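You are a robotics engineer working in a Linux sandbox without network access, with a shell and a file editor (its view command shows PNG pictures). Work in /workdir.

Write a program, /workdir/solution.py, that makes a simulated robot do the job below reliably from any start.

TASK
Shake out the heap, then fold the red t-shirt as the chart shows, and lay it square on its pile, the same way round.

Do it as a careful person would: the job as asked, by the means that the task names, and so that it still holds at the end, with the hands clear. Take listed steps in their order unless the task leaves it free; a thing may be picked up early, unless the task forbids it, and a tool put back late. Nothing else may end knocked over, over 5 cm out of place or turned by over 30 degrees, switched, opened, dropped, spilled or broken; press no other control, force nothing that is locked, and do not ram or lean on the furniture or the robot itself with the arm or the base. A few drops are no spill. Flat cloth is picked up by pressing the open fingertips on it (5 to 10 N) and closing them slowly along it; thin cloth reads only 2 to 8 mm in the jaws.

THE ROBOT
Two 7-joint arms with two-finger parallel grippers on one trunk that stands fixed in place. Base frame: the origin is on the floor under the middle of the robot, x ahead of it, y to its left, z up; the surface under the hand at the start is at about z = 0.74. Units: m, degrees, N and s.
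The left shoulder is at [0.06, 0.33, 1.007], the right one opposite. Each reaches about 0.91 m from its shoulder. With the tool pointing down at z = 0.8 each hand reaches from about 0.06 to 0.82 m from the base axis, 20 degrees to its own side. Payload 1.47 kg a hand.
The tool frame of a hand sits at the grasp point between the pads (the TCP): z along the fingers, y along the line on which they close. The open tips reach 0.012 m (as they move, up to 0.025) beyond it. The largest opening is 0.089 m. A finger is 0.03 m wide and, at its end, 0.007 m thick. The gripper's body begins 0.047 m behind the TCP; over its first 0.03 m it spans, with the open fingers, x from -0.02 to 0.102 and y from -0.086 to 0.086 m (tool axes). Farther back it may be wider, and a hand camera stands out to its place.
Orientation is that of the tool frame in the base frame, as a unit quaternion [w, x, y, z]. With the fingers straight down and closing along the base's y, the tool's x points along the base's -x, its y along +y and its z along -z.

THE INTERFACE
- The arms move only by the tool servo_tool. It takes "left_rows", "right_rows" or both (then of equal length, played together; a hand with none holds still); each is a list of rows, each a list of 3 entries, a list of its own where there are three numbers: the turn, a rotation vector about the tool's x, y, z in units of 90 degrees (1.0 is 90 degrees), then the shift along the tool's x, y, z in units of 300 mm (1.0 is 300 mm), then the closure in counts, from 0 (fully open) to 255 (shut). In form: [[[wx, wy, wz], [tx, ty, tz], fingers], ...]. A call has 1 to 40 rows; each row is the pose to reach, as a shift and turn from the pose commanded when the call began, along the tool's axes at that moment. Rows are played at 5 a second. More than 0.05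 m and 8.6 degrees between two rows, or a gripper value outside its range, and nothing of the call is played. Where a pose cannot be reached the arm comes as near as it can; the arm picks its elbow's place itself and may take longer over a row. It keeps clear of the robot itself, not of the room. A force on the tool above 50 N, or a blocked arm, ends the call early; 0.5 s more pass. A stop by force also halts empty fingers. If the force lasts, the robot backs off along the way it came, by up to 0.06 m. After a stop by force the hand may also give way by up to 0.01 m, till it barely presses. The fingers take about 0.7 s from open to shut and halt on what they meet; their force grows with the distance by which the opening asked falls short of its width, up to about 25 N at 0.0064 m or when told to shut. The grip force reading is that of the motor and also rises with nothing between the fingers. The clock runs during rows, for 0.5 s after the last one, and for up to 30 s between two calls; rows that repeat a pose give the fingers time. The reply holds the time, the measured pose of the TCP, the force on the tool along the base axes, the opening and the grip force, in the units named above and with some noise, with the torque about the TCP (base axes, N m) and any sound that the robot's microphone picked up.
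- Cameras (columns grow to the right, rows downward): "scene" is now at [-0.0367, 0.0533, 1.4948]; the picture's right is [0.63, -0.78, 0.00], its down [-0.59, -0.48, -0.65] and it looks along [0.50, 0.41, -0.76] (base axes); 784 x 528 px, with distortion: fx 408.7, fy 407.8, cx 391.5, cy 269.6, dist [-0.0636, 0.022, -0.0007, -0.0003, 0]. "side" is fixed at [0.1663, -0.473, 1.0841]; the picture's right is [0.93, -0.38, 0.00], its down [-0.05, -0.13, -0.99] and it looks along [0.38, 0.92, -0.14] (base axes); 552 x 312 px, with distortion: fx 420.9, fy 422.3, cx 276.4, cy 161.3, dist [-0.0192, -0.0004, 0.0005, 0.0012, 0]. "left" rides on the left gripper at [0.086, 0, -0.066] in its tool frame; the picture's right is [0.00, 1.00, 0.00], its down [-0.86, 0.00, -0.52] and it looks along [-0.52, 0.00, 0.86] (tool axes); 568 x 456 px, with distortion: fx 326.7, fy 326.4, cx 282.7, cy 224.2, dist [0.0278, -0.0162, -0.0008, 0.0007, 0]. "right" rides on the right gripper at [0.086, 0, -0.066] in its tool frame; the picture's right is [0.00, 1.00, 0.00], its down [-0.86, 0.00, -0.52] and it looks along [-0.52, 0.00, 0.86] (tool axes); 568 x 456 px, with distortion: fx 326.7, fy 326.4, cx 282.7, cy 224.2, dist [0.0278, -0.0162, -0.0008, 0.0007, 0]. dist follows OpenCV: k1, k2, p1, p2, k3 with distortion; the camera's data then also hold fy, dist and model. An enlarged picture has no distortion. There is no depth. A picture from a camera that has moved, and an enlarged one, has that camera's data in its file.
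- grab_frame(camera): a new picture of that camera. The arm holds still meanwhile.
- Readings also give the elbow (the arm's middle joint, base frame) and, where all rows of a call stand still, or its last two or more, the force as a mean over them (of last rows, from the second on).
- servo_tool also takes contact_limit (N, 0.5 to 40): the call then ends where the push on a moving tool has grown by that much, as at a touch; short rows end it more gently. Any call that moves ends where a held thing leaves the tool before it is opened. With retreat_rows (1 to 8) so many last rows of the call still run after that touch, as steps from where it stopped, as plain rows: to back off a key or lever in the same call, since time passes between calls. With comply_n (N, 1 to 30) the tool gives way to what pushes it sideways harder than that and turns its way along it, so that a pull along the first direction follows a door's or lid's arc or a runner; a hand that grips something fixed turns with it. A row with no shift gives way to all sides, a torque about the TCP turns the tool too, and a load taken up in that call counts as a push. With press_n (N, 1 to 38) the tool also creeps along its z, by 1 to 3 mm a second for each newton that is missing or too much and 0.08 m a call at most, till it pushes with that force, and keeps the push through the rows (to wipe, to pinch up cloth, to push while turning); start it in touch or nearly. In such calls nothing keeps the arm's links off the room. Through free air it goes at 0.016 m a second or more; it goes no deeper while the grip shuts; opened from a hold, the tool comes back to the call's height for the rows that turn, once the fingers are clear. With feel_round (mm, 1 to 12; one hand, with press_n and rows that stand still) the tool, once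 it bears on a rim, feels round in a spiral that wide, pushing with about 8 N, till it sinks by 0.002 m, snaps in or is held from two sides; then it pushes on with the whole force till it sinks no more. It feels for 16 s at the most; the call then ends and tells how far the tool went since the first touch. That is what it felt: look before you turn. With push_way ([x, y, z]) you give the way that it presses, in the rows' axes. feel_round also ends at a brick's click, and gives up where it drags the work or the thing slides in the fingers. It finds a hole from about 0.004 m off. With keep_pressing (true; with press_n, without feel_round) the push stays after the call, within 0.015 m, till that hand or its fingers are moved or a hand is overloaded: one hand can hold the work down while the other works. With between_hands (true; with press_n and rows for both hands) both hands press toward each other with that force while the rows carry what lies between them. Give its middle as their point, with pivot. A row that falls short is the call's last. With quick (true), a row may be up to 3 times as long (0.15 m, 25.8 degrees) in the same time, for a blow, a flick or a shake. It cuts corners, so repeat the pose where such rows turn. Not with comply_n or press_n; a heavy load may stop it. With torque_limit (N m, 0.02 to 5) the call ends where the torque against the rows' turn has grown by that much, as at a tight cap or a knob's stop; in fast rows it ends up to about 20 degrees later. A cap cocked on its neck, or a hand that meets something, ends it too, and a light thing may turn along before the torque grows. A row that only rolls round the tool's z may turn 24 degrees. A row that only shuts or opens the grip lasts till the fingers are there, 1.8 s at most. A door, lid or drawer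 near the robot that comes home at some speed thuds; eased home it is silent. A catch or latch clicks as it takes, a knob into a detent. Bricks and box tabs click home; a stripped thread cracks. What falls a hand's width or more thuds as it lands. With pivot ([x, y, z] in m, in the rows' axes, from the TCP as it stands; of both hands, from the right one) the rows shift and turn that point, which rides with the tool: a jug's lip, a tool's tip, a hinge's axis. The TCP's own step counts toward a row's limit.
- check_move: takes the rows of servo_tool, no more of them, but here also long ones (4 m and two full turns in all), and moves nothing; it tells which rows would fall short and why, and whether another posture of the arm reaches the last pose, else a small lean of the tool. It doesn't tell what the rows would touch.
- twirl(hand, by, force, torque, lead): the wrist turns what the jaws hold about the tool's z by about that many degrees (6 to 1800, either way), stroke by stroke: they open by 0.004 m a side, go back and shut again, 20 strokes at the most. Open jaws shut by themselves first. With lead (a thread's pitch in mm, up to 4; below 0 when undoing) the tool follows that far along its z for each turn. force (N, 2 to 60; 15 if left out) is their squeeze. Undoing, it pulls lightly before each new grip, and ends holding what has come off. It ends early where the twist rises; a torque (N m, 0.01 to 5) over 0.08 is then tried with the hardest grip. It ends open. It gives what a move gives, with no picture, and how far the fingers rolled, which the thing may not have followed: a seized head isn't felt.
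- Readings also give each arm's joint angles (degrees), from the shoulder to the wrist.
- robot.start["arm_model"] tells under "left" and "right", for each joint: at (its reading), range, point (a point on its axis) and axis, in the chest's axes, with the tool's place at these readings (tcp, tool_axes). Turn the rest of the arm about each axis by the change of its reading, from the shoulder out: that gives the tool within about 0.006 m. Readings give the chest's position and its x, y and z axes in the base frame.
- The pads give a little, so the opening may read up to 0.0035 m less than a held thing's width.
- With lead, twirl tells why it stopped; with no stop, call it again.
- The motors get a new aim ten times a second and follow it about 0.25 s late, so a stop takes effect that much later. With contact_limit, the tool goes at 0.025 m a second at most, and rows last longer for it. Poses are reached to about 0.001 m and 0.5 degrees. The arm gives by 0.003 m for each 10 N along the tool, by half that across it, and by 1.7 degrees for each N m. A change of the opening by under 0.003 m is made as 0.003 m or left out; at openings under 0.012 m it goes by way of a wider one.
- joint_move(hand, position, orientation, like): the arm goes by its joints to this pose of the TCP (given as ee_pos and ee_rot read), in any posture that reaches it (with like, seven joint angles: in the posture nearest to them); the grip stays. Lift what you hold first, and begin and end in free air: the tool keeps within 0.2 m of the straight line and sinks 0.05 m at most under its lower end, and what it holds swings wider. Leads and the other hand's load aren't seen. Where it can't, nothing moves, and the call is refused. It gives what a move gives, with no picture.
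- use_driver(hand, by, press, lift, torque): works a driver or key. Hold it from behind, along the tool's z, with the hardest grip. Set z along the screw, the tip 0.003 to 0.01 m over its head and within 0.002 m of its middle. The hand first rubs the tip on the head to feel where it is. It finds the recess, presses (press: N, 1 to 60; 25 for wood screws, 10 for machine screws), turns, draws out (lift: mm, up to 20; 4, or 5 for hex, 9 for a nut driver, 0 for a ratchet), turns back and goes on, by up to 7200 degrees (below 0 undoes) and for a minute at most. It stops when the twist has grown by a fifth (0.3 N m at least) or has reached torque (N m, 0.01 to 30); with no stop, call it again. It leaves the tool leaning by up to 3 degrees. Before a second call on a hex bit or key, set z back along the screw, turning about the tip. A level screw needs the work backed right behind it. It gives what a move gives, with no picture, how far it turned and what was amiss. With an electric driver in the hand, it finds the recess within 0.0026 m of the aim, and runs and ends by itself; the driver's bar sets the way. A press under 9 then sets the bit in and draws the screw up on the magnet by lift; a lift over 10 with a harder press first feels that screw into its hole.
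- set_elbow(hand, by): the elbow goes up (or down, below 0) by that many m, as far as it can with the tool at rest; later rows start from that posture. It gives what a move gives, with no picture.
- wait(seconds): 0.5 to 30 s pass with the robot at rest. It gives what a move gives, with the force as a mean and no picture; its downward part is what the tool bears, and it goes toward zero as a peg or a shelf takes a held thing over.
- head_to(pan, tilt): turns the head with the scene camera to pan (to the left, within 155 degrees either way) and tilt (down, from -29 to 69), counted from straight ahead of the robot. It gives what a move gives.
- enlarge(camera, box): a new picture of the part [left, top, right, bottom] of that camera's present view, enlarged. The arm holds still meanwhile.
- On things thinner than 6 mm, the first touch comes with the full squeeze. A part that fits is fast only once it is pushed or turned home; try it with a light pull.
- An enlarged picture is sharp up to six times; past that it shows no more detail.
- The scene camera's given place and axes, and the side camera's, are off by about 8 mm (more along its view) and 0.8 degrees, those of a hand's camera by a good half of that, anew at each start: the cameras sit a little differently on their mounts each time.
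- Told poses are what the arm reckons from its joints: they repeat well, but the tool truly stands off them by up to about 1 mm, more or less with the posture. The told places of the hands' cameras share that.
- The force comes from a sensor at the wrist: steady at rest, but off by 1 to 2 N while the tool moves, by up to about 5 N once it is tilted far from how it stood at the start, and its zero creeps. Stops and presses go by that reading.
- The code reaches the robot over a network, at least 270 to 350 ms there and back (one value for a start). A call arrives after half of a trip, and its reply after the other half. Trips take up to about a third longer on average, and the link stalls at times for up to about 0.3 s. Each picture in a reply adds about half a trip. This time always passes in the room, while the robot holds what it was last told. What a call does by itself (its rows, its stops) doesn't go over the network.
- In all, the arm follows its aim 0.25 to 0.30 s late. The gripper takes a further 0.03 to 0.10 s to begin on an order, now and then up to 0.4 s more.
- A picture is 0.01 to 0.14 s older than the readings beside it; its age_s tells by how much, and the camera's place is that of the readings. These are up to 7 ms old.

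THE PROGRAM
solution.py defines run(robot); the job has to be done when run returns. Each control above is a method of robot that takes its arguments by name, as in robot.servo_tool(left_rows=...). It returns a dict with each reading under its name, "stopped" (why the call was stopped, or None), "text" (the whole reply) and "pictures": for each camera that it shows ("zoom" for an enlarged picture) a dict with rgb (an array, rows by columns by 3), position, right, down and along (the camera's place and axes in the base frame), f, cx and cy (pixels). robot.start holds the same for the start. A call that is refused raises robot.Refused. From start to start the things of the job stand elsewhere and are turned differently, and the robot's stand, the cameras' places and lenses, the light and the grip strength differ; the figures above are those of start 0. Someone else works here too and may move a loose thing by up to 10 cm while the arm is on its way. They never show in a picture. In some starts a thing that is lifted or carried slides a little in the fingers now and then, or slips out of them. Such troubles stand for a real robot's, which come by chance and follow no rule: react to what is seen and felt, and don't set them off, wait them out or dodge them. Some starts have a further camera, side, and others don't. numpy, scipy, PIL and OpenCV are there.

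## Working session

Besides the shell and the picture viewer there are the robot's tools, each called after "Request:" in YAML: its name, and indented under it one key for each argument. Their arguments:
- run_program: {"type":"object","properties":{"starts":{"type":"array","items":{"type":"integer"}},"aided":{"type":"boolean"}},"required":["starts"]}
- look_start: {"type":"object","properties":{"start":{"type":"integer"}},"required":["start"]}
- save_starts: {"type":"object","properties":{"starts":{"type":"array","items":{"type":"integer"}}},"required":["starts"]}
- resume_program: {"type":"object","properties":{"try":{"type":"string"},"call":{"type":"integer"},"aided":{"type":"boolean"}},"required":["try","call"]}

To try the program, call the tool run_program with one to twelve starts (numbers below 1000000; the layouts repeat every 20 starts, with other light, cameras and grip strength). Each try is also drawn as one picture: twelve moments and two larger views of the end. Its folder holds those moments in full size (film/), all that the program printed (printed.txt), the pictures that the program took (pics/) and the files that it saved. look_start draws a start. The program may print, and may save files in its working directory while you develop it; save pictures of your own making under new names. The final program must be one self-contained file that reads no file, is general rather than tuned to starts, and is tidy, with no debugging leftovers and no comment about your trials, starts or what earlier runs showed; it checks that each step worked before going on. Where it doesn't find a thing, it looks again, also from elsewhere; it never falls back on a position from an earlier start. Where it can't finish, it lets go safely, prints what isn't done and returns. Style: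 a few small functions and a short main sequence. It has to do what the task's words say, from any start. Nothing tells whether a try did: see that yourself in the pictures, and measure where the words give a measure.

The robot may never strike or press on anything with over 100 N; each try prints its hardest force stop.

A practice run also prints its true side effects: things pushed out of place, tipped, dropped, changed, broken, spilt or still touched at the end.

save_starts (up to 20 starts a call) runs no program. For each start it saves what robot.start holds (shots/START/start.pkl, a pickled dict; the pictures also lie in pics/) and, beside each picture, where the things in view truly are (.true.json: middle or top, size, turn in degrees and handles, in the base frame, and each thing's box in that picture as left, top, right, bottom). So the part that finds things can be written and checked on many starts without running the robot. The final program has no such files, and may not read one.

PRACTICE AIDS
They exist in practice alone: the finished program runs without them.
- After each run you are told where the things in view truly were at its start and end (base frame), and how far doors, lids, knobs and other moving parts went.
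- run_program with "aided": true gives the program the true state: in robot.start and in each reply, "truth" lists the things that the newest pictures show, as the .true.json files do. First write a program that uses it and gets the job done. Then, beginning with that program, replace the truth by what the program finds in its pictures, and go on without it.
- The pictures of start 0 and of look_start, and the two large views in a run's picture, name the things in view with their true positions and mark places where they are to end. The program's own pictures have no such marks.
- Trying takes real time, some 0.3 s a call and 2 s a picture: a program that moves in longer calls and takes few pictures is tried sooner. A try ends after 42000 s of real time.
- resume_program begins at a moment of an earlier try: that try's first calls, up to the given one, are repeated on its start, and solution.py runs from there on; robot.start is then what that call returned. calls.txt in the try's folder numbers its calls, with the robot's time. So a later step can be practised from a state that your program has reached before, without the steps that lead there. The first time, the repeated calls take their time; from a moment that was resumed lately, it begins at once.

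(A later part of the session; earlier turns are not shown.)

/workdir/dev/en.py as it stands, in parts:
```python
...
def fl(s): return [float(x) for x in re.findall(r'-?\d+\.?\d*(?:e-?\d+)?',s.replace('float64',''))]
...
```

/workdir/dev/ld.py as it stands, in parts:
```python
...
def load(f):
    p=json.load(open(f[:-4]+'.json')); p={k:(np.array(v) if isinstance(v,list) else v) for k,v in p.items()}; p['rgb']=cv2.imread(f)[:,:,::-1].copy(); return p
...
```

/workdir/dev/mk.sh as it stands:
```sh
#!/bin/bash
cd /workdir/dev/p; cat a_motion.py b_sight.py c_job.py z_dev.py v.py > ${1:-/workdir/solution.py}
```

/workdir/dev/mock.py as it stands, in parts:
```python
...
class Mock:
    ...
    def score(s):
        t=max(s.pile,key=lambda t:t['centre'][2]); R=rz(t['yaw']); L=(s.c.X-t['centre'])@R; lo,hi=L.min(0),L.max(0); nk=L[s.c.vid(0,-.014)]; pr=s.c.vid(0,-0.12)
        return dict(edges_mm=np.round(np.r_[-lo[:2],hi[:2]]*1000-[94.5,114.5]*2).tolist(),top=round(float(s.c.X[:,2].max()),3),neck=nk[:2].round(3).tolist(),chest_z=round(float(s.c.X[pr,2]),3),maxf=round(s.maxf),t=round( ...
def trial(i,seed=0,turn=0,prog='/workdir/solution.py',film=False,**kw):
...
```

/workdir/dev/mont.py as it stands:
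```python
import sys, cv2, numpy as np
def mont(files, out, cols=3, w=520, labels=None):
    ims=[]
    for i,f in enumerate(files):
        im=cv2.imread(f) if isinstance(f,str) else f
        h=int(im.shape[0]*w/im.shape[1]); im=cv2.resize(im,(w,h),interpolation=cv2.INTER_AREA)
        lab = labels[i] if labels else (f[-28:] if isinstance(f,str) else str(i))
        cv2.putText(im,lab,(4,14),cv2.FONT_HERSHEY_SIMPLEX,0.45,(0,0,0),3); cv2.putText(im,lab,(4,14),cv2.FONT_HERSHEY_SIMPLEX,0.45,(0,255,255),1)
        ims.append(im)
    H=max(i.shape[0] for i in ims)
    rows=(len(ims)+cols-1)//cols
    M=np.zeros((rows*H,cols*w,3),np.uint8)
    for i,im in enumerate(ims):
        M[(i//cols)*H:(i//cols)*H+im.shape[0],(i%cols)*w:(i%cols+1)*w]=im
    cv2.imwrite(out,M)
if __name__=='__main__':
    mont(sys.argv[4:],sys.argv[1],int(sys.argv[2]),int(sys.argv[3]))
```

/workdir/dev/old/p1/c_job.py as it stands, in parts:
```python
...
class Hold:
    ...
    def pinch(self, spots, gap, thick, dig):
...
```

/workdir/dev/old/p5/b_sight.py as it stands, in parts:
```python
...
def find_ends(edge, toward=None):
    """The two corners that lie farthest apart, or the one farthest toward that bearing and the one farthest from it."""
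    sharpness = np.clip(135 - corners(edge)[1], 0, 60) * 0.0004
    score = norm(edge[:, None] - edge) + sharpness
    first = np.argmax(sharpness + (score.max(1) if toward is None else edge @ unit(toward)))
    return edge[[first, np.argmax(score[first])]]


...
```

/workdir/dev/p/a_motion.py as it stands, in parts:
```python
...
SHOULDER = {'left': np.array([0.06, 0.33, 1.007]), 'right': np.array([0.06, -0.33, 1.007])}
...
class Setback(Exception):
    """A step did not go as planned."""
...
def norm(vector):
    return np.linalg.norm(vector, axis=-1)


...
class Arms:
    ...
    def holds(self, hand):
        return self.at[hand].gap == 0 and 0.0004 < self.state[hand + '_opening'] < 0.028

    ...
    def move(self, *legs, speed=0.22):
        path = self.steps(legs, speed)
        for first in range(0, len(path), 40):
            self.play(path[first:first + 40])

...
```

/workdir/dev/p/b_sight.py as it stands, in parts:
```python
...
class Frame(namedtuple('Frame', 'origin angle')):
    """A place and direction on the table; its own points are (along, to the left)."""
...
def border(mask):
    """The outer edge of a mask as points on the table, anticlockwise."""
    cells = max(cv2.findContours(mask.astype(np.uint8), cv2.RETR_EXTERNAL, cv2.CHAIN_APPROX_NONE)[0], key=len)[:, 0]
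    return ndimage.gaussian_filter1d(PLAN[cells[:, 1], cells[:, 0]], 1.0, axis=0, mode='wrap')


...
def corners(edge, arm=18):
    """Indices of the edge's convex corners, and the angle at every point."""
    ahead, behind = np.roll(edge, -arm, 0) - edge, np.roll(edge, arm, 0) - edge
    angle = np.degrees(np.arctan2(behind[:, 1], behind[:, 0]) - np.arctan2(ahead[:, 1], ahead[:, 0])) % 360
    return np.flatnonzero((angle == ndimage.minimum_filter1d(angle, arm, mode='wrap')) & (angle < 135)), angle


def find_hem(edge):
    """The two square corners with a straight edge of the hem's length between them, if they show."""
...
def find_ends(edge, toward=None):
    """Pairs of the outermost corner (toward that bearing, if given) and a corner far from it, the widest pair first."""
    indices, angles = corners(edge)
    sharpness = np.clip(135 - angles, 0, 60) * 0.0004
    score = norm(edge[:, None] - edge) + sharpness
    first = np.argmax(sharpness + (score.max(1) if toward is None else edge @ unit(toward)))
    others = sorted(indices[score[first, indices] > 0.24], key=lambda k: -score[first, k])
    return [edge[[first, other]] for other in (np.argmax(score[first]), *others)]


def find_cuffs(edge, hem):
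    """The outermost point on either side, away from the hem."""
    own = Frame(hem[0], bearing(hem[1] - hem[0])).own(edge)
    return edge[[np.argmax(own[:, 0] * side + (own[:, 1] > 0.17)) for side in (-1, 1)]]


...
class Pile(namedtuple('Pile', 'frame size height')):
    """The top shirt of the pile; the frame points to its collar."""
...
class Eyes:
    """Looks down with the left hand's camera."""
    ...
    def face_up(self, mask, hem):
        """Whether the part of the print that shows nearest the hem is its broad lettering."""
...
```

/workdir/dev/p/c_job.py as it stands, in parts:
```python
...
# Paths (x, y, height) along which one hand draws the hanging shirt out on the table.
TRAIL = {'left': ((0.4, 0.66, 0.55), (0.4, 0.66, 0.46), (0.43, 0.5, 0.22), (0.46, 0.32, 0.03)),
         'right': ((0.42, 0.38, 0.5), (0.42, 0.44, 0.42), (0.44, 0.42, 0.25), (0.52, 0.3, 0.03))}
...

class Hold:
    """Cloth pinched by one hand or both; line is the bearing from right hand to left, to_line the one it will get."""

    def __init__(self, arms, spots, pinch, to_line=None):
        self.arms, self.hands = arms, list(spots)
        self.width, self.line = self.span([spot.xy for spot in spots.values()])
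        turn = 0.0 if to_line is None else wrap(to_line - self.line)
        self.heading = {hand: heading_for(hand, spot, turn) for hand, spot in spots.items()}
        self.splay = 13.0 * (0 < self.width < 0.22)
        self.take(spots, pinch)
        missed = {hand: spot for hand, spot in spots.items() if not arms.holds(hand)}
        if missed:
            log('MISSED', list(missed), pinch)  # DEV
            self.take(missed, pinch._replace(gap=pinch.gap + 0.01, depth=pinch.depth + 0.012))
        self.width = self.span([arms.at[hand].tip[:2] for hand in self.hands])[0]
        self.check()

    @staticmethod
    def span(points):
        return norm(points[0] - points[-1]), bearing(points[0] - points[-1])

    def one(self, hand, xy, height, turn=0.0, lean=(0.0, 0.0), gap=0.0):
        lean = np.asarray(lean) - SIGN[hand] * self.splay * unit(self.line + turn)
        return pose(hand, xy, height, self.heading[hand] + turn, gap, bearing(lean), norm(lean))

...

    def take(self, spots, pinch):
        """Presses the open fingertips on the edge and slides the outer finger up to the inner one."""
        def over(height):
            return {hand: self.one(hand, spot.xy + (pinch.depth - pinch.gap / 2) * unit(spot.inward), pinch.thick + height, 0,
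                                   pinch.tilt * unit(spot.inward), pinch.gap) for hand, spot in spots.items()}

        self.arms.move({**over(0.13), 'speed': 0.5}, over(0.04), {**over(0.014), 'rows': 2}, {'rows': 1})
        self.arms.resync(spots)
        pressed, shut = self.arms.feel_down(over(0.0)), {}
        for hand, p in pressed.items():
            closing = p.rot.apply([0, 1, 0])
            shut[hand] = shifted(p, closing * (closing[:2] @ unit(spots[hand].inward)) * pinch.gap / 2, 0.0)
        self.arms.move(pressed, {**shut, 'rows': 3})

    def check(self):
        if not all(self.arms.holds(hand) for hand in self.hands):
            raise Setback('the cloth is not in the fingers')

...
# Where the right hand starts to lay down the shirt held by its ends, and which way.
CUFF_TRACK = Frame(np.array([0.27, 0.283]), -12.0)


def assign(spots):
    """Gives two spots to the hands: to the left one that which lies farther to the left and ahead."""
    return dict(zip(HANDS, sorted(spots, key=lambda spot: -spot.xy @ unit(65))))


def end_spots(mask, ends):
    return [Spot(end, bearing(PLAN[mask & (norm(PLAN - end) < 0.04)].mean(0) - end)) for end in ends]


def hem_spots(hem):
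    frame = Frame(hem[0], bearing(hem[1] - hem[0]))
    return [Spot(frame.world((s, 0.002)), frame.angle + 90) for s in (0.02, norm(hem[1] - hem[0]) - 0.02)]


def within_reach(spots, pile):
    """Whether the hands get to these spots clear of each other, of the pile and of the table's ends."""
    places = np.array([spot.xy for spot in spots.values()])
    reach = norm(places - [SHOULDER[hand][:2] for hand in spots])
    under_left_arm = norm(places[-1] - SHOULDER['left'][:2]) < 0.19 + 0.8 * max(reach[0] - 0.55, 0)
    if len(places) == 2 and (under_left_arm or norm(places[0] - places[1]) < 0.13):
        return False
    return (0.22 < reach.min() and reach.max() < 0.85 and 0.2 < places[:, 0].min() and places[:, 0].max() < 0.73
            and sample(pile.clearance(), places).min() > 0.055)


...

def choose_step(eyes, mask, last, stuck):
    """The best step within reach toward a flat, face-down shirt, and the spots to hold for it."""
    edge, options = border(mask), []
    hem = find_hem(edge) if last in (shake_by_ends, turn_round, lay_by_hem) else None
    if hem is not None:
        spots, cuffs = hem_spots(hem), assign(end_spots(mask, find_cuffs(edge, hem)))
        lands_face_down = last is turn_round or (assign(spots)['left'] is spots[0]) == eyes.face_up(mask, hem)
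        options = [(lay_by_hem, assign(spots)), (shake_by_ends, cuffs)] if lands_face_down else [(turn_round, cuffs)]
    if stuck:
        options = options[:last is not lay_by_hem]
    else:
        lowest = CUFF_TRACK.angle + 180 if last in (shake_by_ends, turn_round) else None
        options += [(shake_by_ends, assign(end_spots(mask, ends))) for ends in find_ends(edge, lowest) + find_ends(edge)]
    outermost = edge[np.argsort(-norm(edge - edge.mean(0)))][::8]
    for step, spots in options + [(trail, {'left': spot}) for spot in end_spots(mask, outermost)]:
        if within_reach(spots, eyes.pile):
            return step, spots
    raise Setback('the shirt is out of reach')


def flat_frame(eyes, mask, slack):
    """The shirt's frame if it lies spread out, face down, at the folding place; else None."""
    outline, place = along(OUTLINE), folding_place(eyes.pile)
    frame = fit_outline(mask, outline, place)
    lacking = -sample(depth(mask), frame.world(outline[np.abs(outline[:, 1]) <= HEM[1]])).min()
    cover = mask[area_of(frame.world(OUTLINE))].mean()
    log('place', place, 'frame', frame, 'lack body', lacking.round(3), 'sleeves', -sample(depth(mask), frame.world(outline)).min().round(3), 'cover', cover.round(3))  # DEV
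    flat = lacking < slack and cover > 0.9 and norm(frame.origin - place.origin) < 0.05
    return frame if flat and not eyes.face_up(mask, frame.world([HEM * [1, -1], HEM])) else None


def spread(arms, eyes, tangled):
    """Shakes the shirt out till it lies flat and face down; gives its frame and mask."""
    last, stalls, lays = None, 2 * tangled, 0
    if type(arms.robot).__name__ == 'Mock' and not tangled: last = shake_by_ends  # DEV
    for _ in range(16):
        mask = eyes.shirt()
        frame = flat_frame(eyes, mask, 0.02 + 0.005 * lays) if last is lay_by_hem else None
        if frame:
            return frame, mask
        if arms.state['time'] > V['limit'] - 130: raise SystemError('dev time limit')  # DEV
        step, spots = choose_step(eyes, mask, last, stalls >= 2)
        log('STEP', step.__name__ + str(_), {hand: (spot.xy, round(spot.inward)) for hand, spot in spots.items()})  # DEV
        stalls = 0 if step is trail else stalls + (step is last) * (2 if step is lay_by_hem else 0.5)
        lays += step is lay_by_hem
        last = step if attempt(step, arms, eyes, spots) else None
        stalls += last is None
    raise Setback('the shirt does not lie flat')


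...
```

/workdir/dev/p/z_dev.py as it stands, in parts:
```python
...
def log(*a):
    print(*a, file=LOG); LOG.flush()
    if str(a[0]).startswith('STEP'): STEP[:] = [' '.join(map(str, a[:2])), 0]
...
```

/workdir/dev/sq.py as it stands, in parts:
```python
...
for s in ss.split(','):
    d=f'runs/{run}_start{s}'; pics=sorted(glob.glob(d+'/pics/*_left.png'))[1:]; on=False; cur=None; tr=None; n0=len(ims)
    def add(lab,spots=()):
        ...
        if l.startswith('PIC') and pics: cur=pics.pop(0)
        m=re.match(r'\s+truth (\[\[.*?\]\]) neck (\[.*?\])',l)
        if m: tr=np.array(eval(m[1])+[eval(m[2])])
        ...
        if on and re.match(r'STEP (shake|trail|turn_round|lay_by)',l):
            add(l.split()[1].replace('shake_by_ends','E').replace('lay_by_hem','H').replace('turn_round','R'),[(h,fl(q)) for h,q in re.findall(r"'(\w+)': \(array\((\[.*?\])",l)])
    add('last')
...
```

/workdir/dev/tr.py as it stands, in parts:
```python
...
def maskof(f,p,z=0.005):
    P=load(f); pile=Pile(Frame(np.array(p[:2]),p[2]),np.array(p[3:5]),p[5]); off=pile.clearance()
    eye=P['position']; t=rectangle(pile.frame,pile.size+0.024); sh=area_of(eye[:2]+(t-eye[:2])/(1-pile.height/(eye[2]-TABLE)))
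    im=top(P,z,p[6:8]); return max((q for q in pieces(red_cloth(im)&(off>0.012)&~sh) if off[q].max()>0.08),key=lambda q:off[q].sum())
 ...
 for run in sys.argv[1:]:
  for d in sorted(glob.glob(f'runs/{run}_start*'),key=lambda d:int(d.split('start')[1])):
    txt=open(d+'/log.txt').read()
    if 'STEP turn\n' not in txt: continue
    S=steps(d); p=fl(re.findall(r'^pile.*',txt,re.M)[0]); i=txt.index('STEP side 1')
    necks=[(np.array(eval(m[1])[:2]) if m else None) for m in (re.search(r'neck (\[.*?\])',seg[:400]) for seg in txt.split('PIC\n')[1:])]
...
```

```bash
cd /workdir; mkdir -p dev/old/p7 && cp dev/p/*.py dev/old/p7/; python3 - <<'EOF'
def edit(p,pairs):
    s=open(p).read()
    for a,b in pairs:
        assert s.count(a)==1,(s.count(a),a); s=s.replace(a,b)
    open(p,'w').write(s)
edit('dev/p/b_sight.py',[('''    """Pairs of the outermost corner (toward that bearing, if given) and a corner far from it, the widest pair first."""
    indices, angles = corners(edge)
    sharpness = np.clip(135 - angles, 0, 60) * 0.0004
''','''    """The outermost corner (toward that bearing, if given) and the corner farthest from it."""
    sharpness = np.clip(135 - corners(edge)[1], 0, 60) * 0.0004
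'''),('''    others = sorted(indices[score[first, indices] > 0.24], key=lambda k: -score[first, k])
    return [edge[[first, other]] for other in (np.argmax(score[first]), *others)]
''','''    return edge[[first, np.argmax(score[first])]]
''')])
edit('dev/p/c_job.py',[
("'left': ((0.4, 0.66, 0.55), (0.4, 0.66, 0.46), (0.43, 0.5, 0.22), (0.46, 0.32, 0.03)),","'left': ((0.38, 0.75, 0.56), (0.38, 0.75, 0.48), (0.42, 0.55, 0.25), (0.46, 0.32, 0.03)),"),
('''class Hold:
''','''def crowded(spots):
    """Whether the left arm, stretched out to its spot, would be in the right hand's way."""
    reach = [norm(spot.xy - SHOULDER['left'][:2]) for spot in spots.values()]
    return len(reach) == 2 and reach[1] < 0.19 + 0.8 * (reach[0] - 0.55)


class Hold:
'''),
('''        self.take(spots, pinch)
        missed = {hand: spot for hand, spot in spots.items() if not arms.holds(hand)}
        if missed:
            log('MISSED', list(missed), pinch)  # DEV
            self.take(missed, pinch._replace(gap=pinch.gap + 0.01, depth=pinch.depth + 0.012))
        self.width = self.span([arms.at[hand].tip[:2] for hand in self.hands])[0]
        self.check()
''','''        if crowded(spots):
            log('  crowded')  # DEV
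            self.take({'left': spots['left']}, pinch)
            arms.move({'left': self.one('left', np.array([0.42, max(spots['left'].xy[1], spots['right'].xy[1] + 0.22)]), 0.15)})
            spots = {'right': spots['right']}
        self.take(spots, pinch)
        self.width, self.line = self.span([arms.at[hand].tip[:2] for hand in self.hands])
        self.check()
'''),
('''    def take(self, spots, pinch):
        """Presses''','''    def take(self, spots, pinch):
        """Pinches the spots; a hand that comes up empty tries again farther in."""
        self.press_and_shut(spots, pinch)
        missed = {hand: spot for hand, spot in spots.items() if not self.arms.holds(hand)}
        if missed:
            log('MISSED', list(missed), pinch)  # DEV
            self.press_and_shut(missed, pinch._replace(gap=pinch.gap + 0.01, depth=pinch.depth + 0.012))

    def press_and_shut(self, spots, pinch):
        """Presses'''),
('''    under_left_arm = norm(places[-1] - SHOULDER['left'][:2]) < 0.19 + 0.8 * max(reach[0] - 0.55, 0)
    if len(places) == 2 and (under_left_arm or norm(places[0] - places[1]) < 0.13):
''','''    if len(places) == 2 and (norm(places[1] - SHOULDER['left'][:2]) < 0.2 or norm(places[0] - places[1]) < 0.13):
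'''),
])
p='dev/p/c_job.py'; s=open(p).read()
i,j=s.index('def choose_step'),s.index('def flat_frame')
s=s[:i]+'''def hem_steps(eyes, mask, last):
    """If the hem and both sleeves lie open: laying by the hem where that ends face down, else turning round."""
    edge = border(mask)
    hem = find_hem(edge)
    if hem is None:
        return []
    spots, cuffs = hem_spots(hem), find_cuffs(edge, hem)
    log('  cuffs apart', norm(cuffs[0] - cuffs[1]).round(3))  # DEV
    if norm(cuffs[0] - cuffs[1]) < LONG_ENOUGH:
        return []
    hem_is_near = assign(spots)['left'] is spots[0]
    if last is turn_round or hem_is_near == eyes.face_up(mask, hem):
        return [(lay_by_hem, assign(spots))]
    return [(turn_round, assign(end_spots(mask, cuffs)))]


def choose_step(eyes, mask, last, stuck):
    """The best step within reach toward a flat, face-down shirt, and the spots to hold for it.

    Shaken each time by the corner that hung lowest and the one farthest from it, a shirt soon hangs by its cuffs.
    """
    edge, shaken = border(mask), last in (shake_by_ends, turn_round)
    options = hem_steps(eyes, mask, last) if shaken or (last is lay_by_hem and not stuck) else []
    ends = find_ends(edge, CUFF_TRACK.angle + 180 if shaken else None)
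    if not stuck and (not shaken or norm(ends[0] - ends[1]) > LONG_ENOUGH):
        options.append((shake_by_ends, assign(end_spots(mask, ends))))
    outermost = edge[np.argsort(-norm(edge - edge.mean(0)))][::8]
    options += [(trail, {'left': spot}) for spot in end_spots(mask, [ends[0], *outermost])]
    for step, spots in options:
        if within_reach(spots, eyes.pile):
            return step, spots
    raise Setback('the shirt is out of reach')


'''+s[j:]
s=s.replace('''CUFF_TRACK = Frame(np.array([0.27, 0.283]), -12.0)
''','''CUFF_TRACK = Frame(np.array([0.27, 0.283]), -12.0)
# Two corners of an opened shirt lie at least this far apart if they are cuffs, or a cuff and the hem's far end.
LONG_ENOUGH = 0.35
''')
open(p,'w').write(s)
EOF
bash dev/mk.sh; sed -n '70,200p' dev/mock.py | cut -c1-260; cat dev/t_step.py | cut -c1-240; grep -h "^place" runs/01[1256]_start*/log.txt | sed 's/.*lack body //' | awk '{print $1}' | sort -n | tr '\n' ' '
```

```text
        from scipy.sparse.csgraph import connected_components
        P=s.c.P[ids]*[1,1,0.1]; return connected_components(np.linalg.norm(P[:,None]-P,axis=2)<0.02)[0]
    def tick(s,aim):
        c=s.c; dt=0.01; s.t+=dt; X=None; bs=list(s.pb); c.kv[:]=0; near=False; c.lift=None
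        for h in H:
            a,b=s.cur[h]; a=a+(np.r_[aim[h][0],aim[h][1].ravel()]-a)*0.1; b=b+(a-b)*0.1; s.cur[h]=[a,b]
            if X is None: X=c.X
            if s.held[h] is None and np.abs(X-b[:3]).max(1).min()>0.09:
                s.g[h]+=np.clip(s.gc[h]-s.g[h],-3.6,3.6); s.fb[h]=None
                if b[2]<0.83: s.maxf=max(s.maxf,-s.low(h)*3300)
                continue
            near=True; p,R=s.pose(h); g0=s.g[h]; s.g[h]=min(g0+np.clip(s.gc[h]-g0,-3.6,3.6),s.gmax[h]); g=s.g[h]; fb=s.fingers(h); old=s.fb.get(h) or fb; s.fb[h]=fb
            if p[2]<0.83: s.maxf=max(s.maxf,-s.low(h)*3300)
            L=(X-p)@R; o=opn(g); e=ext(g)
            if g>g0 and s.held[h] is None:
                if s.under[h] is None:
                    s.under[h]=[]
                    for k in(-1,1):
                        m=(np.abs(L[:,0])<0.019)&(np.abs(L[:,1]*k-o/2-0.0035)<0.0075)&(L[:,2]>e-0.004)&(L[:,2]<e+0.03); ids=np.nonzero(m)[0]
                        tipz=(p+R@[0,k*(o/2+0.0035),e])[2]
                        ids=ids[X[ids,2]>tipz-0.012] if len(ids) and X[ids,2].max()>tipz-0.0035 else ids[:0]
                        s.under[h].append((k,ids,X[ids]-(p+R@[0,k*o/2,e])))
                for k,ids,rel in s.under[h]:
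                    c.w[ids]=0; c.kv[ids,:2]=((p+R@[0,k*o/2,e]+rel-X[ids])/dt*0.5)[:,:2]
                mid=np.nonzero((np.abs(L[:,0])<0.019)&(np.abs(L[:,1])<o/2)&(L[:,2]>e-0.04)&(L[:,2]<e+0.012))[0]; c.v[mid,2]+=0.14*(L[mid,2]>e-0.008)
                ins=mid[L[mid,2]<e+0.002]; n=s.layers(ins)
                if o<=max(0.006,n*0.0038) and len(ins):
                    for k,ids,rel in s.under[h]: c.w[ids]=1
                    s.under[h]=None; s.held[h]=(ins,L[ins]); s.gmax[h]=g; s.thick=getattr(s,'thick',{}); s.thick[h]=max(0.0033,n*0.002)
            if s.under[h] is not None and (g<g0 or g>=254 or s.low(h)>0.03):
                for k,ids,rel in s.under[h]: c.w[ids]=1
                s.under[h]=None
            if s.held[h] is not None:
                ids,rel=s.held[h]
                if g<s.gmax[h]-8 or s.rng.random()<s.slip*dt: c.w[ids]=1; s.held[h]=None; s.gmax[h]=255
                else: c.w[ids]=0; c.kv[ids,:3]=(p+rel@R.T-X[ids])/dt
            for (o1,R1,hs),(o0,_,_) in zip(fb,old): bs.append((o0,R1,hs,(o1-o0)/dt,0.5,False))
        if near or s.calm<30:
            c.boxes(bs); c.advance(); s.busy+=dt; s.calm=s.calm+1 if np.percentile(np.abs(c.v[::7]).max(1),98)<0.012 else 0
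        if s.filming and round(s.t*100)%50==0 and (near or s.calm<30): s.film.append(s.view())
    filming=False
    def idle(s,t):
        for _ in range(int(t*100)): s.tick(s.cmd)
    def truth(s):
        c=s.c; X=c.X; r=lambda p:np.round(p,3).tolist()
        return [dict(name='red t-shirt',centre=r(X.mean(0)),top_z=r(X[:,2].max()),lies_open=0,neck=r(X[c.vid(0,-.014)]),own_corners=[r(X[c.vid(u*k,v)]) for u,v in(HALF[5],HALF[2]) for k in(-1,1)])]+s.pile
    def reply(s,stopped=None):
        r={'time':round(s.t,1),'stopped':stopped,'text':'','pictures':{},'head pan, tilt':s.head}; T=np.zeros(3)
        if all(s.held[h] is not None for h in H):
            a,b=[s.held[h][0] for h in H]; X=s.c.X; ex=(np.linalg.norm(X[a][:,None]-X[b],axis=2)-np.linalg.norm(s.c.P[a][:,None,:2]-s.c.P[b][:,:2],axis=2)).max()
            d=X[a].mean(0)-X[b].mean(0); T=d/np.linalg.norm(d)*max(0,ex)*350
        for h in H:
            P,R=s.pose(h); q=Rot.from_matrix(R).as_quat(); f=T*(1 if h=='right' else -1)+[0,0,max(0,0.003-s.low(h))*2000]+s.rng.normal(0,0.4,3)
            r.update({h+'_ee_pos':P.round(4).tolist(),h+'_ee_rot':[q[3],q[0],q[1],q[2]],h+'_joint angles':s.q[h].round(1).tolist(),h+'_ft_force':f.round(1).tolist(),h+'_mean force':f.round(1).tolist(),
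                      h+'_opening':round(s.thick[h] if s.held[h] is not None else opn(s.g[h]),4),h+'_grip_force':20.0*(s.g[h]>200)})
        r['truth']=s.truth(); return r
    def rows(s,h,rows,quick):
        k=3 if quick else 1; p0,R0=s.cmd[h]; out=[(p0,R0,s.gc[h])]; q=s.q[h]; bad=None
        if not 1<=len(rows)<=40: raise Refused('rows')
        for i,(w,t,g) in enumerate(rows):
            p=p0+R0@np.array(t)*0.3; R=R0@Rot.from_rotvec(np.array(w)*np.pi/2).as_matrix()
            if k<9 and quick is not None and (np.linalg.norm(p-out[-1][0])>0.05*k or np.degrees(Rot.from_matrix(out[-1][1].T@R).magnitude())>8.6*k or not 0<=g<=255): raise Refused(f'row {i} too long')
            q2,e=ik(h,p,R,q,40); out.append((p,R,g))
            if e>0.003 and not bad: bad=f'{h} hand would fall short: row {i+1} by {e:.3f} at {p.round(3)} q {q2.round()}'
            if np.abs(q2-q).max()>45 and quick is not None: print('  MOCK joint jump',h,round(s.t,1),q.round(),q2.round())
            q=q2
        return out,q,bad
    def check_move(s,**kw):
        s.idle(0.35); bad=[s.rows(h,kw[h+'_rows'],None)[2] for h in H if kw.get(h+'_rows')]
        return {'text':'; '.join(b for b in bad if b) or 'All rows can be reached','stopped':None}
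    def servo_tool(s,quick=False,contact_limit=None,press_n=None,**kw):
        tr={}; s.n+=1
        for h in H:
            if kw.get(h+'_rows'):
                tr[h],s.q[h],bad=s.rows(h,kw[h+'_rows'],quick)
                if bad: print('  MOCK',round(s.t,1),bad)
        s.idle(0.18); had={h:s.held[h] is not None for h in H}; stop=None; aim=dict(s.cmd); creep={h:0 for h in H}
        for i in range(len(next(iter(tr.values())))-1):
            n=20
            if contact_limit: n=max(20,int(max(np.linalg.norm(t[i+1][0]-t[i][0]) for t in tr.values())/0.025*100))
            if all(np.allclose(t[i][0],t[i+1][0],atol=1e-5) for t in tr.values()): n=max(n,int(max(abs(t[i+1][2]-s.g[h])*(s.held[h] is None or t[i+1][2]<s.g[h]) for h,t in tr.items())/3.6))
            for k in range(1,n+1):
                for h,t in tr.items():
                    a,b=t[i],t[i+1]; aim[h]=(a[0]+(b[0]-a[0])*k/n,a[1]+(b[1]-a[1])*k/n); s.gc[h]=a[2]+(b[2]-a[2])*k/n
                if press_n:
                    for h,t in tr.items():
                        if t[i+1][2]<=t[i][2]: creep[h]+=np.clip((s.low(h)-0.0005-0.0012*s.stack(h))*2,-0.02,0.02)*0.01
                        aim[h]=(aim[h][0]+aim[h][1][:,2]*creep[h],aim[h][1])
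                s.tick(aim)
                if contact_limit and any(s.low(h)<0.003+0.0015*s.stack(h)-contact_limit/2000 for h in tr): stop='contact'; break
                if any(had[h] and s.held[h] is None and s.gc[h]>250 for h in H): stop='the held thing left the tool'; break
            if stop: break
        for h,t in tr.items(): s.cmd[h]=s.pose(h) if stop else aim[h]
        s.idle(0.5); r=s.reply(stop); s.idle(0.18); return r
    def stack(s,h):
        p,R=s.pose(h); L=(s.c.X-p)@R; return max(0,s.layers(np.nonzero((np.abs(L[:,0])<0.019)&(np.abs(L[:,1])<opn(s.g[h])/2+0.01)&(np.abs(L[:,2])<0.06))[0])-2)
    def joint_move(s,hand,position,orientation,like=None):
        o=orientation; R=Rot.from_quat([o[1],o[2],o[3],o[0]]).as_matrix(); q,e=ik(hand,np.array(position),R,like if like is not None else s.q[hand],300)
        if e>0.002: raise Refused('joint_move short')
        s.q[hand]=q; s.cmd[hand]=(np.array(position),R); s.cur[hand]=[np.r_[position,R.ravel()]]*2; s.t+=3; s.idle(0.8); return s.reply()
    def head_to(s,pan,tilt): s.head=[pan,tilt]; s.idle(1.3); return s.reply()
    def wait(s,seconds): s.idle(seconds+0.35); return s.reply()
    def camera(s,k):
        p={a:b for a,b in s.pics0[k].items() if a!='rgb'}; p['dist']=np.zeros(5); p['fy']=p['f']
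        if k in H:
            P,R=s.pose(k); p.update(position=P+R@[0.086,0,-0.066],right=R@[0,1,0],down=R@[-0.8555,0,-0.5179],along=R@[-0.5179,0,0.8555])
        if k=='scene':
            R=Rot.from_euler('ZY',s.head,degrees=True).as_matrix(); p.update(along=R[:,0],right=-R[:,1],down=-R[:,2])
        return p,s.pics0[k]['rgb'].shape[:2]
    def draw(s,o,A,f,cx,cy,hh,ww,hide=None):
        zb=np.zeros((hh,ww),'f'); out=np.zeros((hh,ww,4),'f')
        def put(V,T,at):
            d=(V-o)@A; z=np.where(d[:,2]>0.01,1/np.maximum(d[:,2],0.01),-1); RAST(v4(np.c_[f*d[:,0]*z+cx,f*d[:,1]*z+cy,z]),f32(at),i32(T),len(T),zb,out,ww,hh)
        c=s.c; X=c.X; N=np.cross(X[c.T[:,1]]-X[c.T[:,0]],X[c.T[:,2]]-X[c.T[:,0]]); N/=np.linalg.norm(N,axis=1)[:,None]+1e-12
        at=np.zeros((len(c.T),3,4)); at[...,:2]=c.P[c.T][...,:2]; at[...,2]=(0.55+0.45*np.abs(N@[-0.3,-0.1,0.95]))[:,None]; at[...,3]=1+c.side[:,None]; put(X,c.T,at)
        for j,(b,R,hs,*_) in enumerate(s.pb):
            at=np.zeros((12,3,4)); at[...,:2]=(BOXV*hs)[BOXT][...,:2]-[0,hs[1]]; at[...,2]=np.r_[1,1,1,1,[0.6]*8][:,None]; at[...,3]=1 if hs[0]<0.1 else 3; put(b+(BOXV*hs)@R.T,BOXT,at)
        for h in H:
            P,R=s.pose(h)
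            for b,R,hs in s.fingers(h)+([(P+R@[0,0,-0.13],R,np.array([0.03,0.05,0.085]))] if h!=hide else []): put(b+(BOXV*hs)@R.T,BOXT,np.tile([0,0,1,4.],(12,3,1)))
        u,v=np.meshgrid(np.arange(ww),np.arange(hh)); d=np.stack([(u-cx)/f,(v-cy)/f,np.ones((hh,ww))],-1)@A.T; G=o+d*((0.74-o[2])/np.minimum(d[...,2:],-1e-3))
        im=np.where(((G[...,0]>0.19)&(G[...,0]<1)&(G[...,1]>-0.1)&(G[...,1]<1.2))[...,None],np.array([205,172,122.])*(1+0.03*np.sin(G[...,:1]*700+np.sin(G[...,1:2]*40)*3)),[150,88,52.])
        k=np.round(out[...,3]).astype(int); m=(k==1)|(k==2)
        im[m]=TEX[k[m]-1,np.clip((10-out[...,1][m]*1000).astype(int),0,449),np.clip((out[...,0][m]*1000+240).astype(int),0,479)]*out[...,2][m][:,None]; im[k==3]=(150,105,60); im[k==4]=(25,22,20)
        D=np.where(k>0,(o+d/np.maximum(zb,1e-3)[...,None])[...,2],0.74).astype('f'); D[k==4]=0.74
        im*=np.clip(1-45*(cv2.GaussianBlur(D,(0,0),2.5)-D),0.55,1.04)[...,None]
        return np.clip(cv2.GaussianBlur(im,(0,0),0.6)+s.rng.normal(0,1.5,im.shape),0,255).astype(np.uint8)
    def render(s,k):
        p,(hh,ww)=s.camera(k); dp,dR=s.cerr[k]; A=np.stack([p['right'],p['down'],p['along']],1)
        p['rgb']=s.draw(p['position']+A@dp,A@dR,p['f'],p['cx'],p['cy'],hh,ww,k); return p
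    def view(s,o=(-0.15,-0.1,1.25),t=(0.44,0.38,0.85),f=330,hh=240,ww=300):
import sys,pickle; sys.path.insert(0,'/workdir/dev')
from st import *
def pile_of(k):
    t=max((t for t in json.load(open(f'shots/{k%20}/pics/000_scene.true.json'))['things'] if t['name'].startswith('folded')),key=lambda t:t['centre'][2])
    return Pile(Frame(np.array(t['centre'][:2]),t['yaw']+90),np.array([0.218,0.18]),0.05)
def seen(pic,pile):
    im=top(pic,0.005); off=pile.clearance(); ps=[p for p in pieces(red_cloth(im)&(off>0.025)) if (off[p]>0.08).any()]
    e=Eyes(None); e.image=im; e.pile=pile
    return e,max(ps,key=lambda p:off[p].sum())
def draw(e,step,spots):
    v=e.image.copy(); px=lambda p:tuple(np.int32((p-PLAN[0,0])[::-1]/CELL))
    for h,s in spots.items(): cv2.arrowedLine(v,px(s.xy),px(s.xy+0.04*unit(s.inward)),(0,255,0) if h=='left' else (0,80,255),2)
    return show(v[20:330,160:490])
if __name__=='__main__':
    ims=[];labs=[]
    for k in range(20):
        ds=[d for r in ('011','010','009') for d in glob.glob(f'runs/{r}_start{k}')]
        pic=load(steps(ds[0])[3][1]) if ds and '009' not in ds[0] else pickle.load(open(f'shots/{k}/start.pkl','rb'))['pictures']['scene']
        e,m=seen(pic,pile_of(k)); step,spots=choose_step(e,m,None,False); ims.append(draw(e,step,spots)); labs.append(f'{k} {step.__name__[:8]}')
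    for d in sorted(glob.glob('runs/011_start*'),key=lambda d:int(d.split('start')[1])):
        k=int(d.split('start')[1]); e,m=seen(load(steps(d)[4][1]),pile_of(k)); step,spots=choose_step(e,m,shake_by_ends,False); ims.append(draw(e,step,spots)); labs.append(f'{k} {step.__name__[:8]}')
    mont(ims,'dev/m1.png',8,220,labs)
0.002 0.002 0.002 0.003 0.003 0.003 0.003 0.004 0.004 0.004 0.004 0.004 0.005 0.005 0.005 0.005 0.005 0.005 0.005 0.005 0.006 0.006 0.006 0.007 0.008 0.009 0.01 0.01 0.011 0.011 0.012 0.012 0.012 0.014 0.015 0.016 0.017 0.017 0.018 0.03 0.034 0.041 0.043 0.044 0.048 0.049 0.051 0.075 0.109 0.114 0.117 0.123 0.125 0.13 
```

```bash
cd /workdir; cat > dev/rp.py <<'EOF'
"""rp.py run...: replays choose_step on the recorded states; C cuff, H hem corner, N neck, - other."""
import sys; sys.path.insert(0,'/workdir/dev')
from tr import *
ab=lambda n:n.replace('shake_by_ends','E').replace('lay_by_hem','H').replace('turn_round','R').replace('trail','T')
for run in sys.argv[1:]:
  for d in sorted(glob.glob(f'runs/{run}_start*'),key=lambda d:int(d.split('start')[1])):
    pics=sorted(glob.glob(d+'/pics/*_left.png'))[1:]; txt=open(d+'/log.txt').read(); p=fl(re.findall(r'^pile.*',txt,re.M)[0]); last=None; out=[]
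    e=Eyes(None); e.pile=Pile(Frame(np.array(p[:2]),p[2]),np.array(p[3:5]),p[5]); tr=None
    for l in txt.split('\n'):
        if l.startswith('PIC') and pics: cur=pics.pop(0)
        m=re.match(r'\s+truth (\[\[.*?\]\]) neck (\[.*?\])',l)
        if m: tr=np.array(eval(m[1])+[eval(m[2])])[:,:2]
        if l.startswith('SETBACK') or l.startswith('STEP side'): last=None
        m=re.match(r'STEP (shake_by_ends|trail|turn_round|lay_by_hem)',l)
        if m:
            e.image=top(load(cur),0.005,p[6:8]); mask=maskof(cur,p); step,spots=choose_step(e,mask,last,False)
            lab=lambda q:'HHCCN'[np.argmin(norm(tr-q))] if norm(tr-q).min()<0.05 else '-'
            old=''.join(lab(np.array(fl(q))) for q in re.findall(r"array\((\[.*?\])",l))
            out.append(f"{ab(m[1])}{old.lower()}>{ab(step.__name__)}{''.join(lab(s.xy) for s in spots.values()).lower()}{'*'*crowded(spots)}"); last=globals()[m[1]]
    print(run,d.split('start')[1],' '.join(out))
EOF
python3 dev/rp.py 016 015; grep "cuffs apart" /tmp/log.txt | awk '{print $3}' | sort -n | tr '\n' ' '; sed -n '200,260p' dev/mock.py | cut -c1-240
```

```text
    def view(s,o=(-0.15,-0.1,1.25),t=(0.44,0.38,0.85),f=330,hh=240,ww=300):
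        a=np.array(t)-o; a/=np.linalg.norm(a); r=np.cross(a,[0,0,1]); r/=np.linalg.norm(r)
        im=s.draw(np.array(o),np.stack([r,np.cross(a,r),a],1),f,ww/2,hh/2,hh,ww)[:,:,::-1].copy(); cv2.putText(im,'%.1f'%s.t,(2,12),0,0.4,(255,255,255),1); return im
    def above(s,xy=(0.45,0.45),span=0.66,n=330):
        return s.draw(np.array([*xy,5.74]),np.array([[0,-1,0],[-1,0,0],[0,0,-1.]]),n/span*5,n/2,n/2,n,n)[:,:,::-1].copy()
    def grab_frame(s,camera):
        p=s.render(camera); s.idle(0.45); s.n+=1
        if camera=='left': s.shots.append(s.above((0.45,0.38),0.8,320)); np.save(f'state{len(s.shots):02d}.npy',s.c.X)
        cv2.imwrite(f'{s.n:03d}_{camera}.png',p['rgb'][:,:,::-1]); return {'pictures':{camera:p},'truth':s.truth(),'stopped':None,'text':''}
    shots=None
    def score(s):
        t=max(s.pile,key=lambda t:t['centre'][2]); R=rz(t['yaw']); L=(s.c.X-t['centre'])@R; lo,hi=L.min(0),L.max(0); nk=L[s.c.vid(0,-.014)]; pr=s.c.vid(0,-0.12)
        return dict(edges_mm=np.round(np.r_[-lo[:2],hi[:2]]*1000-[94.5,114.5]*2).tolist(),top=round(float(s.c.X[:,2].max()),3),neck=nk[:2].round(3).tolist(),chest_z=round(float(s.c.X[pr,2]),3),maxf=round(s.maxf),t=round(s.t),busy=round(s.bu
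def trial(i,seed=0,turn=0,prog='/workdir/solution.py',film=False,**kw):
    from mont import mont
    d=f'/tmp/m/{i}_{seed}_{turn}'; os.system(f'rm -rf {d}'); os.makedirs(d); os.chdir(d); m=Mock(i,seed,turn,**kw); m.shots=[]; m.filming=film; t=time.time()
    try: runpy.run_path(prog)['run'](m)
    finally:
        m.shots.append(m.above((0.45,0.38),0.8,320)); mont(m.shots,d+'/all.png',6,260); np.save('end.npy',m.c.X)
        if film: mont(m.film,d+'/film.png',8,200,['']*len(m.film))
        print('trial',i,seed,turn,m.score(),'real',round(time.time()-t))
    return m
if __name__=='__main__':
    for a in sys.argv[1:]: trial(*map(int,a.split(',')),film=bool(os.environ.get('FILM')))Traceback (most recent call last):
  File "/workdir/dev/rp.py", line 19, in <module>
    out.append(f"{ab(m[1])}{old.lower()}>{ab(step.__name__)}{''.join(lab(s.xy) for s in spots.values()).lower()}{'*'*crowded(spots)}"); last=globals()[m[1]]
                                                                                                                 ~~~^~~~~~~~~~~~~~~
TypeError: can't multiply sequence by non-int of type 'numpy.bool'
```

```bash
cd /workdir; sed -i "s/'\*'\*crowded(spots)/'*'*int(crowded(spots))/" dev/rp.py; python3 dev/rp.py 016 015; grep "cuffs apart" /tmp/log.txt | awk '{print $3}' | sort -n | tr '\n' ' '
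```

```text
016 81 Ecc>Ecc Hhh>Hhh Tn>E-c Eh->Eh- Ec->Ehc* Ehn>Ehn Ehn>Ehn Eh->Eh- Tn>Ehn Ehn>Ehn Ehc>Ehc* E-c>E-c
016 84 Ecc>Ecc Rcc>Rcc Hhh>Hhh
016 85 Ecc>Ecc Hhh>Hhh Th>Ehc Ech>Ech Ech>Ecc* Enh>Enh Ech>Enh* Tc>Ecc E-c>E-c Ehc>Th E-c>Ehc
016 87 Ecc>Ecc Hhh>Hhh Th>Ehc Ech>Ech Ech>Ecc* E-->Ec-* E-c>E-c Ehc>Th Tc>E-c Ehc>Ehc Ecc>Ecc Rcc>Rcc
016 88 Ecc>Ecc Rcc>Rcc Hhh>Hhh T->E-n Ech>Ech Ech>Ecc* Hhh>Hhh Hhh>Hhh Th>Ehc* E-h>E-h
016 89 Ecc>Ecc Hhh>Hhh T->Eh- Ehn>Ehn Ech>Ech E-c>Ecc* Tc>Ehc Ehc>Ehc Ecc>Ecc Rcc>Rcc
016 91 Ecc>Ecc Hhh>Hhh Th>Ehn Enh>Enh Ech>Tc E-h>E-h Enh>Enh Ech>Ech Tc>Ecc* E-c>E-c Rcc>Rcc
016 92 Ecc>Ecc Rc->Rc- Hhh>Hhh
016 94 Ecc>Ecc Hhh>Hhh Th>Ehc Ech>Ech Ech>Ecc* E-h>E-h Ech>Ech Ech>Ecc* Tc>E-- Ehc>Ehc Ecc>Ecc Rcc>Rcc
016 96 Ecc>Ecc Hhh>Hhh Th>Ehc Ech>Ech Ech>Ecc* Ec->T- Ech>Th Hhh>Ech* Hhh>Ech Th>Ech Ech>Ech Ech>Ecc*
016 97 Ecc>Ecc Ecc>Ecc Rcc>Rcc Hhh>Hhh Th>Enh Enh>Enh Ech>Ech Ech>Ecc* Eh->Ec-* Ec->Ec- Tc>T- Ecc>Ecc Rcc>Rcc Hhh>Hhh
016 98 Ecc>Ecc Hhh>Hhh T->Eh- Eh->Eh- Ec->Ec- Eh->Th Ec->Ec- Ech>Th Th>T- Ech>Ech E-c>Ecc* E-->E--
015 60 Ecc>Ecc Hhh>Hhh
015 61 Ecc>Ecc Hhh>Hhh
015 62 Ecc>Ecc Hhh>Hhh
015 63 Ecc>Ecc Rcc>Rcc Hhh>Hhh
015 66 Ecc>Ecc Rcc>Rcc Hhh>Hhh
015 67 Ecc>Ecc Hhh>Hhh T->E-- Eh->Eh- E-c>E-c E-n>E-n T->E--
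015 68 Ecc>Ecc Rcc>Rcc Hhh>Hhh
015 70 Ecc>Ecc Rcc>Rcc Hhh>Hhh
015 73 Ecc>Ecc Rcc>Rcc Hhh>Hhh
015 75 Ecc>Ecc Rcc>Rcc Hhh>Hhh
015 78 Ecc>Ecc Hhh>Hhh
015 79 Ecc>Ecc Rcc>Rcc Hhh>Hhh
0.316 0.322 0.346 0.347 0.349 0.352 0.371 0.377 0.426 0.432 0.437 0.437 0.442 0.443 0.444 0.444 0.445 0.447 0.45 0.451 0.451 0.451 0.452 0.452 0.455 0.455 0.456 0.457 0.457 0.458 0.458 0.46 0.46 0.46 0.461 0.463 0.463 0.463 0.466 0.466 0.468 0.469 0.469 0.471 0.472 0.481 0.484 0.485 
```

```bash
cd /workdir; sed -i 's/^LONG_ENOUGH = 0.35/LONG_ENOUGH = 0.36/' dev/p/c_job.py
sed -i "s/if type(arms.robot).__name__ == 'Mock' and not tangled: last = shake_by_ends  # DEV/if V.get('flat') and not tangled: last = shake_by_ends  # DEV/" dev/p/c_job.py
bash dev/mk.sh /tmp/sp.py; cat >> /tmp/sp.py <<'EOF'
def variant(k): return {}
def fold_sides(*a): log('SPREAD OK'); raise SystemError
_spread=spread
def spread(arms,eyes,tangled): return _spread(arms,eyes,True)
EOF
cat > /tmp/runm.py <<'EOF'
import sys; sys.path.insert(0,'/workdir/dev'); import mock
for a in sys.argv[1:]: mock.trial(*map(int,a.split(',')),prog='/tmp/sp.py')
EOF
(OMP_NUM_THREADS=1 timeout 560 python3 /tmp/runm.py 0,100,0 2,102,90 > /tmp/a.txt 2>&1 &); OMP_NUM_THREADS=1 timeout 560 python3 /tmp/runm.py 1,101,0 3,103,200 > /tmp/b.txt 2>&1; sleep 5; cut -c1-170 /tmp/a.txt /tmp/b.txt | head -40; for d in /tmp/m/?_10?_*; do echo $d $(grep -E "^STEP|crowded|SETBACK|SPREAD|MISSED" $d/log.txt | awk '{print $1=="STEP"?$2:$1}'); done
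```

```text
/tmp/m/0_100_0 trail0 shake_by_ends1 trail2 shake_by_ends3 trail4 shake_by_ends5 trail6 shake_by_ends7 trail8 shake_by_ends9 trail10 shake_by_ends11 trail12 shake_by_ends13 trail14 shake_by_ends15 SETBACK trail0 shake_by_ends1 trail2 shake_by_ends3 trail4 shake_by_ends5
/tmp/m/1_101_0 trail0 shake_by_ends1 trail2 shake_by_ends3 trail4 shake_by_ends5 trail6 shake_by_ends7 trail8 shake_by_ends9 trail10 shake_by_ends11 trail12 shake_by_ends13 trail14 shake_by_ends15 SETBACK trail0
/tmp/m/2_102_90 trail0
```

```bash
cd /workdir; pkill -f runm.py; grep -E "^STEP|hem misfit|pull|cuffs" /tmp/m/0_100_0/log.txt | head -24 | cut -c1-160; cat /tmp/a.txt /tmp/b.txt | head; python3 - <<'EOF'
import sys,glob; sys.path.insert(0,'/workdir/dev')
from mont import mont
fs=sorted(glob.glob('/tmp/m/0_100_0/*_left.png'))[3:9]+sorted(glob.glob('/tmp/m/1_101_0/*_left.png'))[3:9]
mont(fs,'/workdir/dev/m1.png',6,260,['']*12)
EOF
```

```text
STEP trail0 {'left': (array([0.362, 0.371]), 58)}
STEP shake_by_ends1 {'left': (array([0.452, 0.55 ]), -87), 'right': (array([0.47 , 0.294]), 94)}
  pull 0.261 19.6
  hem misfit 0.9 None
STEP trail2 {'left': (array([0.468, 0.5  ]), -58)}
STEP shake_by_ends3 {'left': (array([0.48, 0.56]), -135), 'right': (array([0.44 , 0.298]), 73)}
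  pull 0.282 0.5
  pull 0.349 37.6
  hem misfit 0.9 None
STEP trail4 {'left': (array([0.442, 0.452]), -21)}
STEP shake_by_ends5 {'left': (array([0.46 , 0.578]), -109), 'right': (array([0.456, 0.305]), 75)}
  pull 0.285 0.4
  pull 0.351 33.7
  hem misfit 0.9 None
STEP trail6 {'left': (array([0.414, 0.462]), -9)}
STEP shake_by_ends7 {'left': (array([0.438, 0.609]), -72), 'right': (array([0.458, 0.299]), 104)}
  pull 0.317 0.1
  pull 0.37 27.5
  hem misfit 0.9 None
STEP trail8 {'left': (array([0.417, 0.462]), -4)}
STEP shake_by_ends9 {'left': (array([0.466, 0.567]), -95), 'right': (array([0.456, 0.287]), 104)}
  pull 0.285 25.2
  hem misfit 0.9 None
STEP trail10 {'left': (array([0.384, 0.438]), -27)}
```

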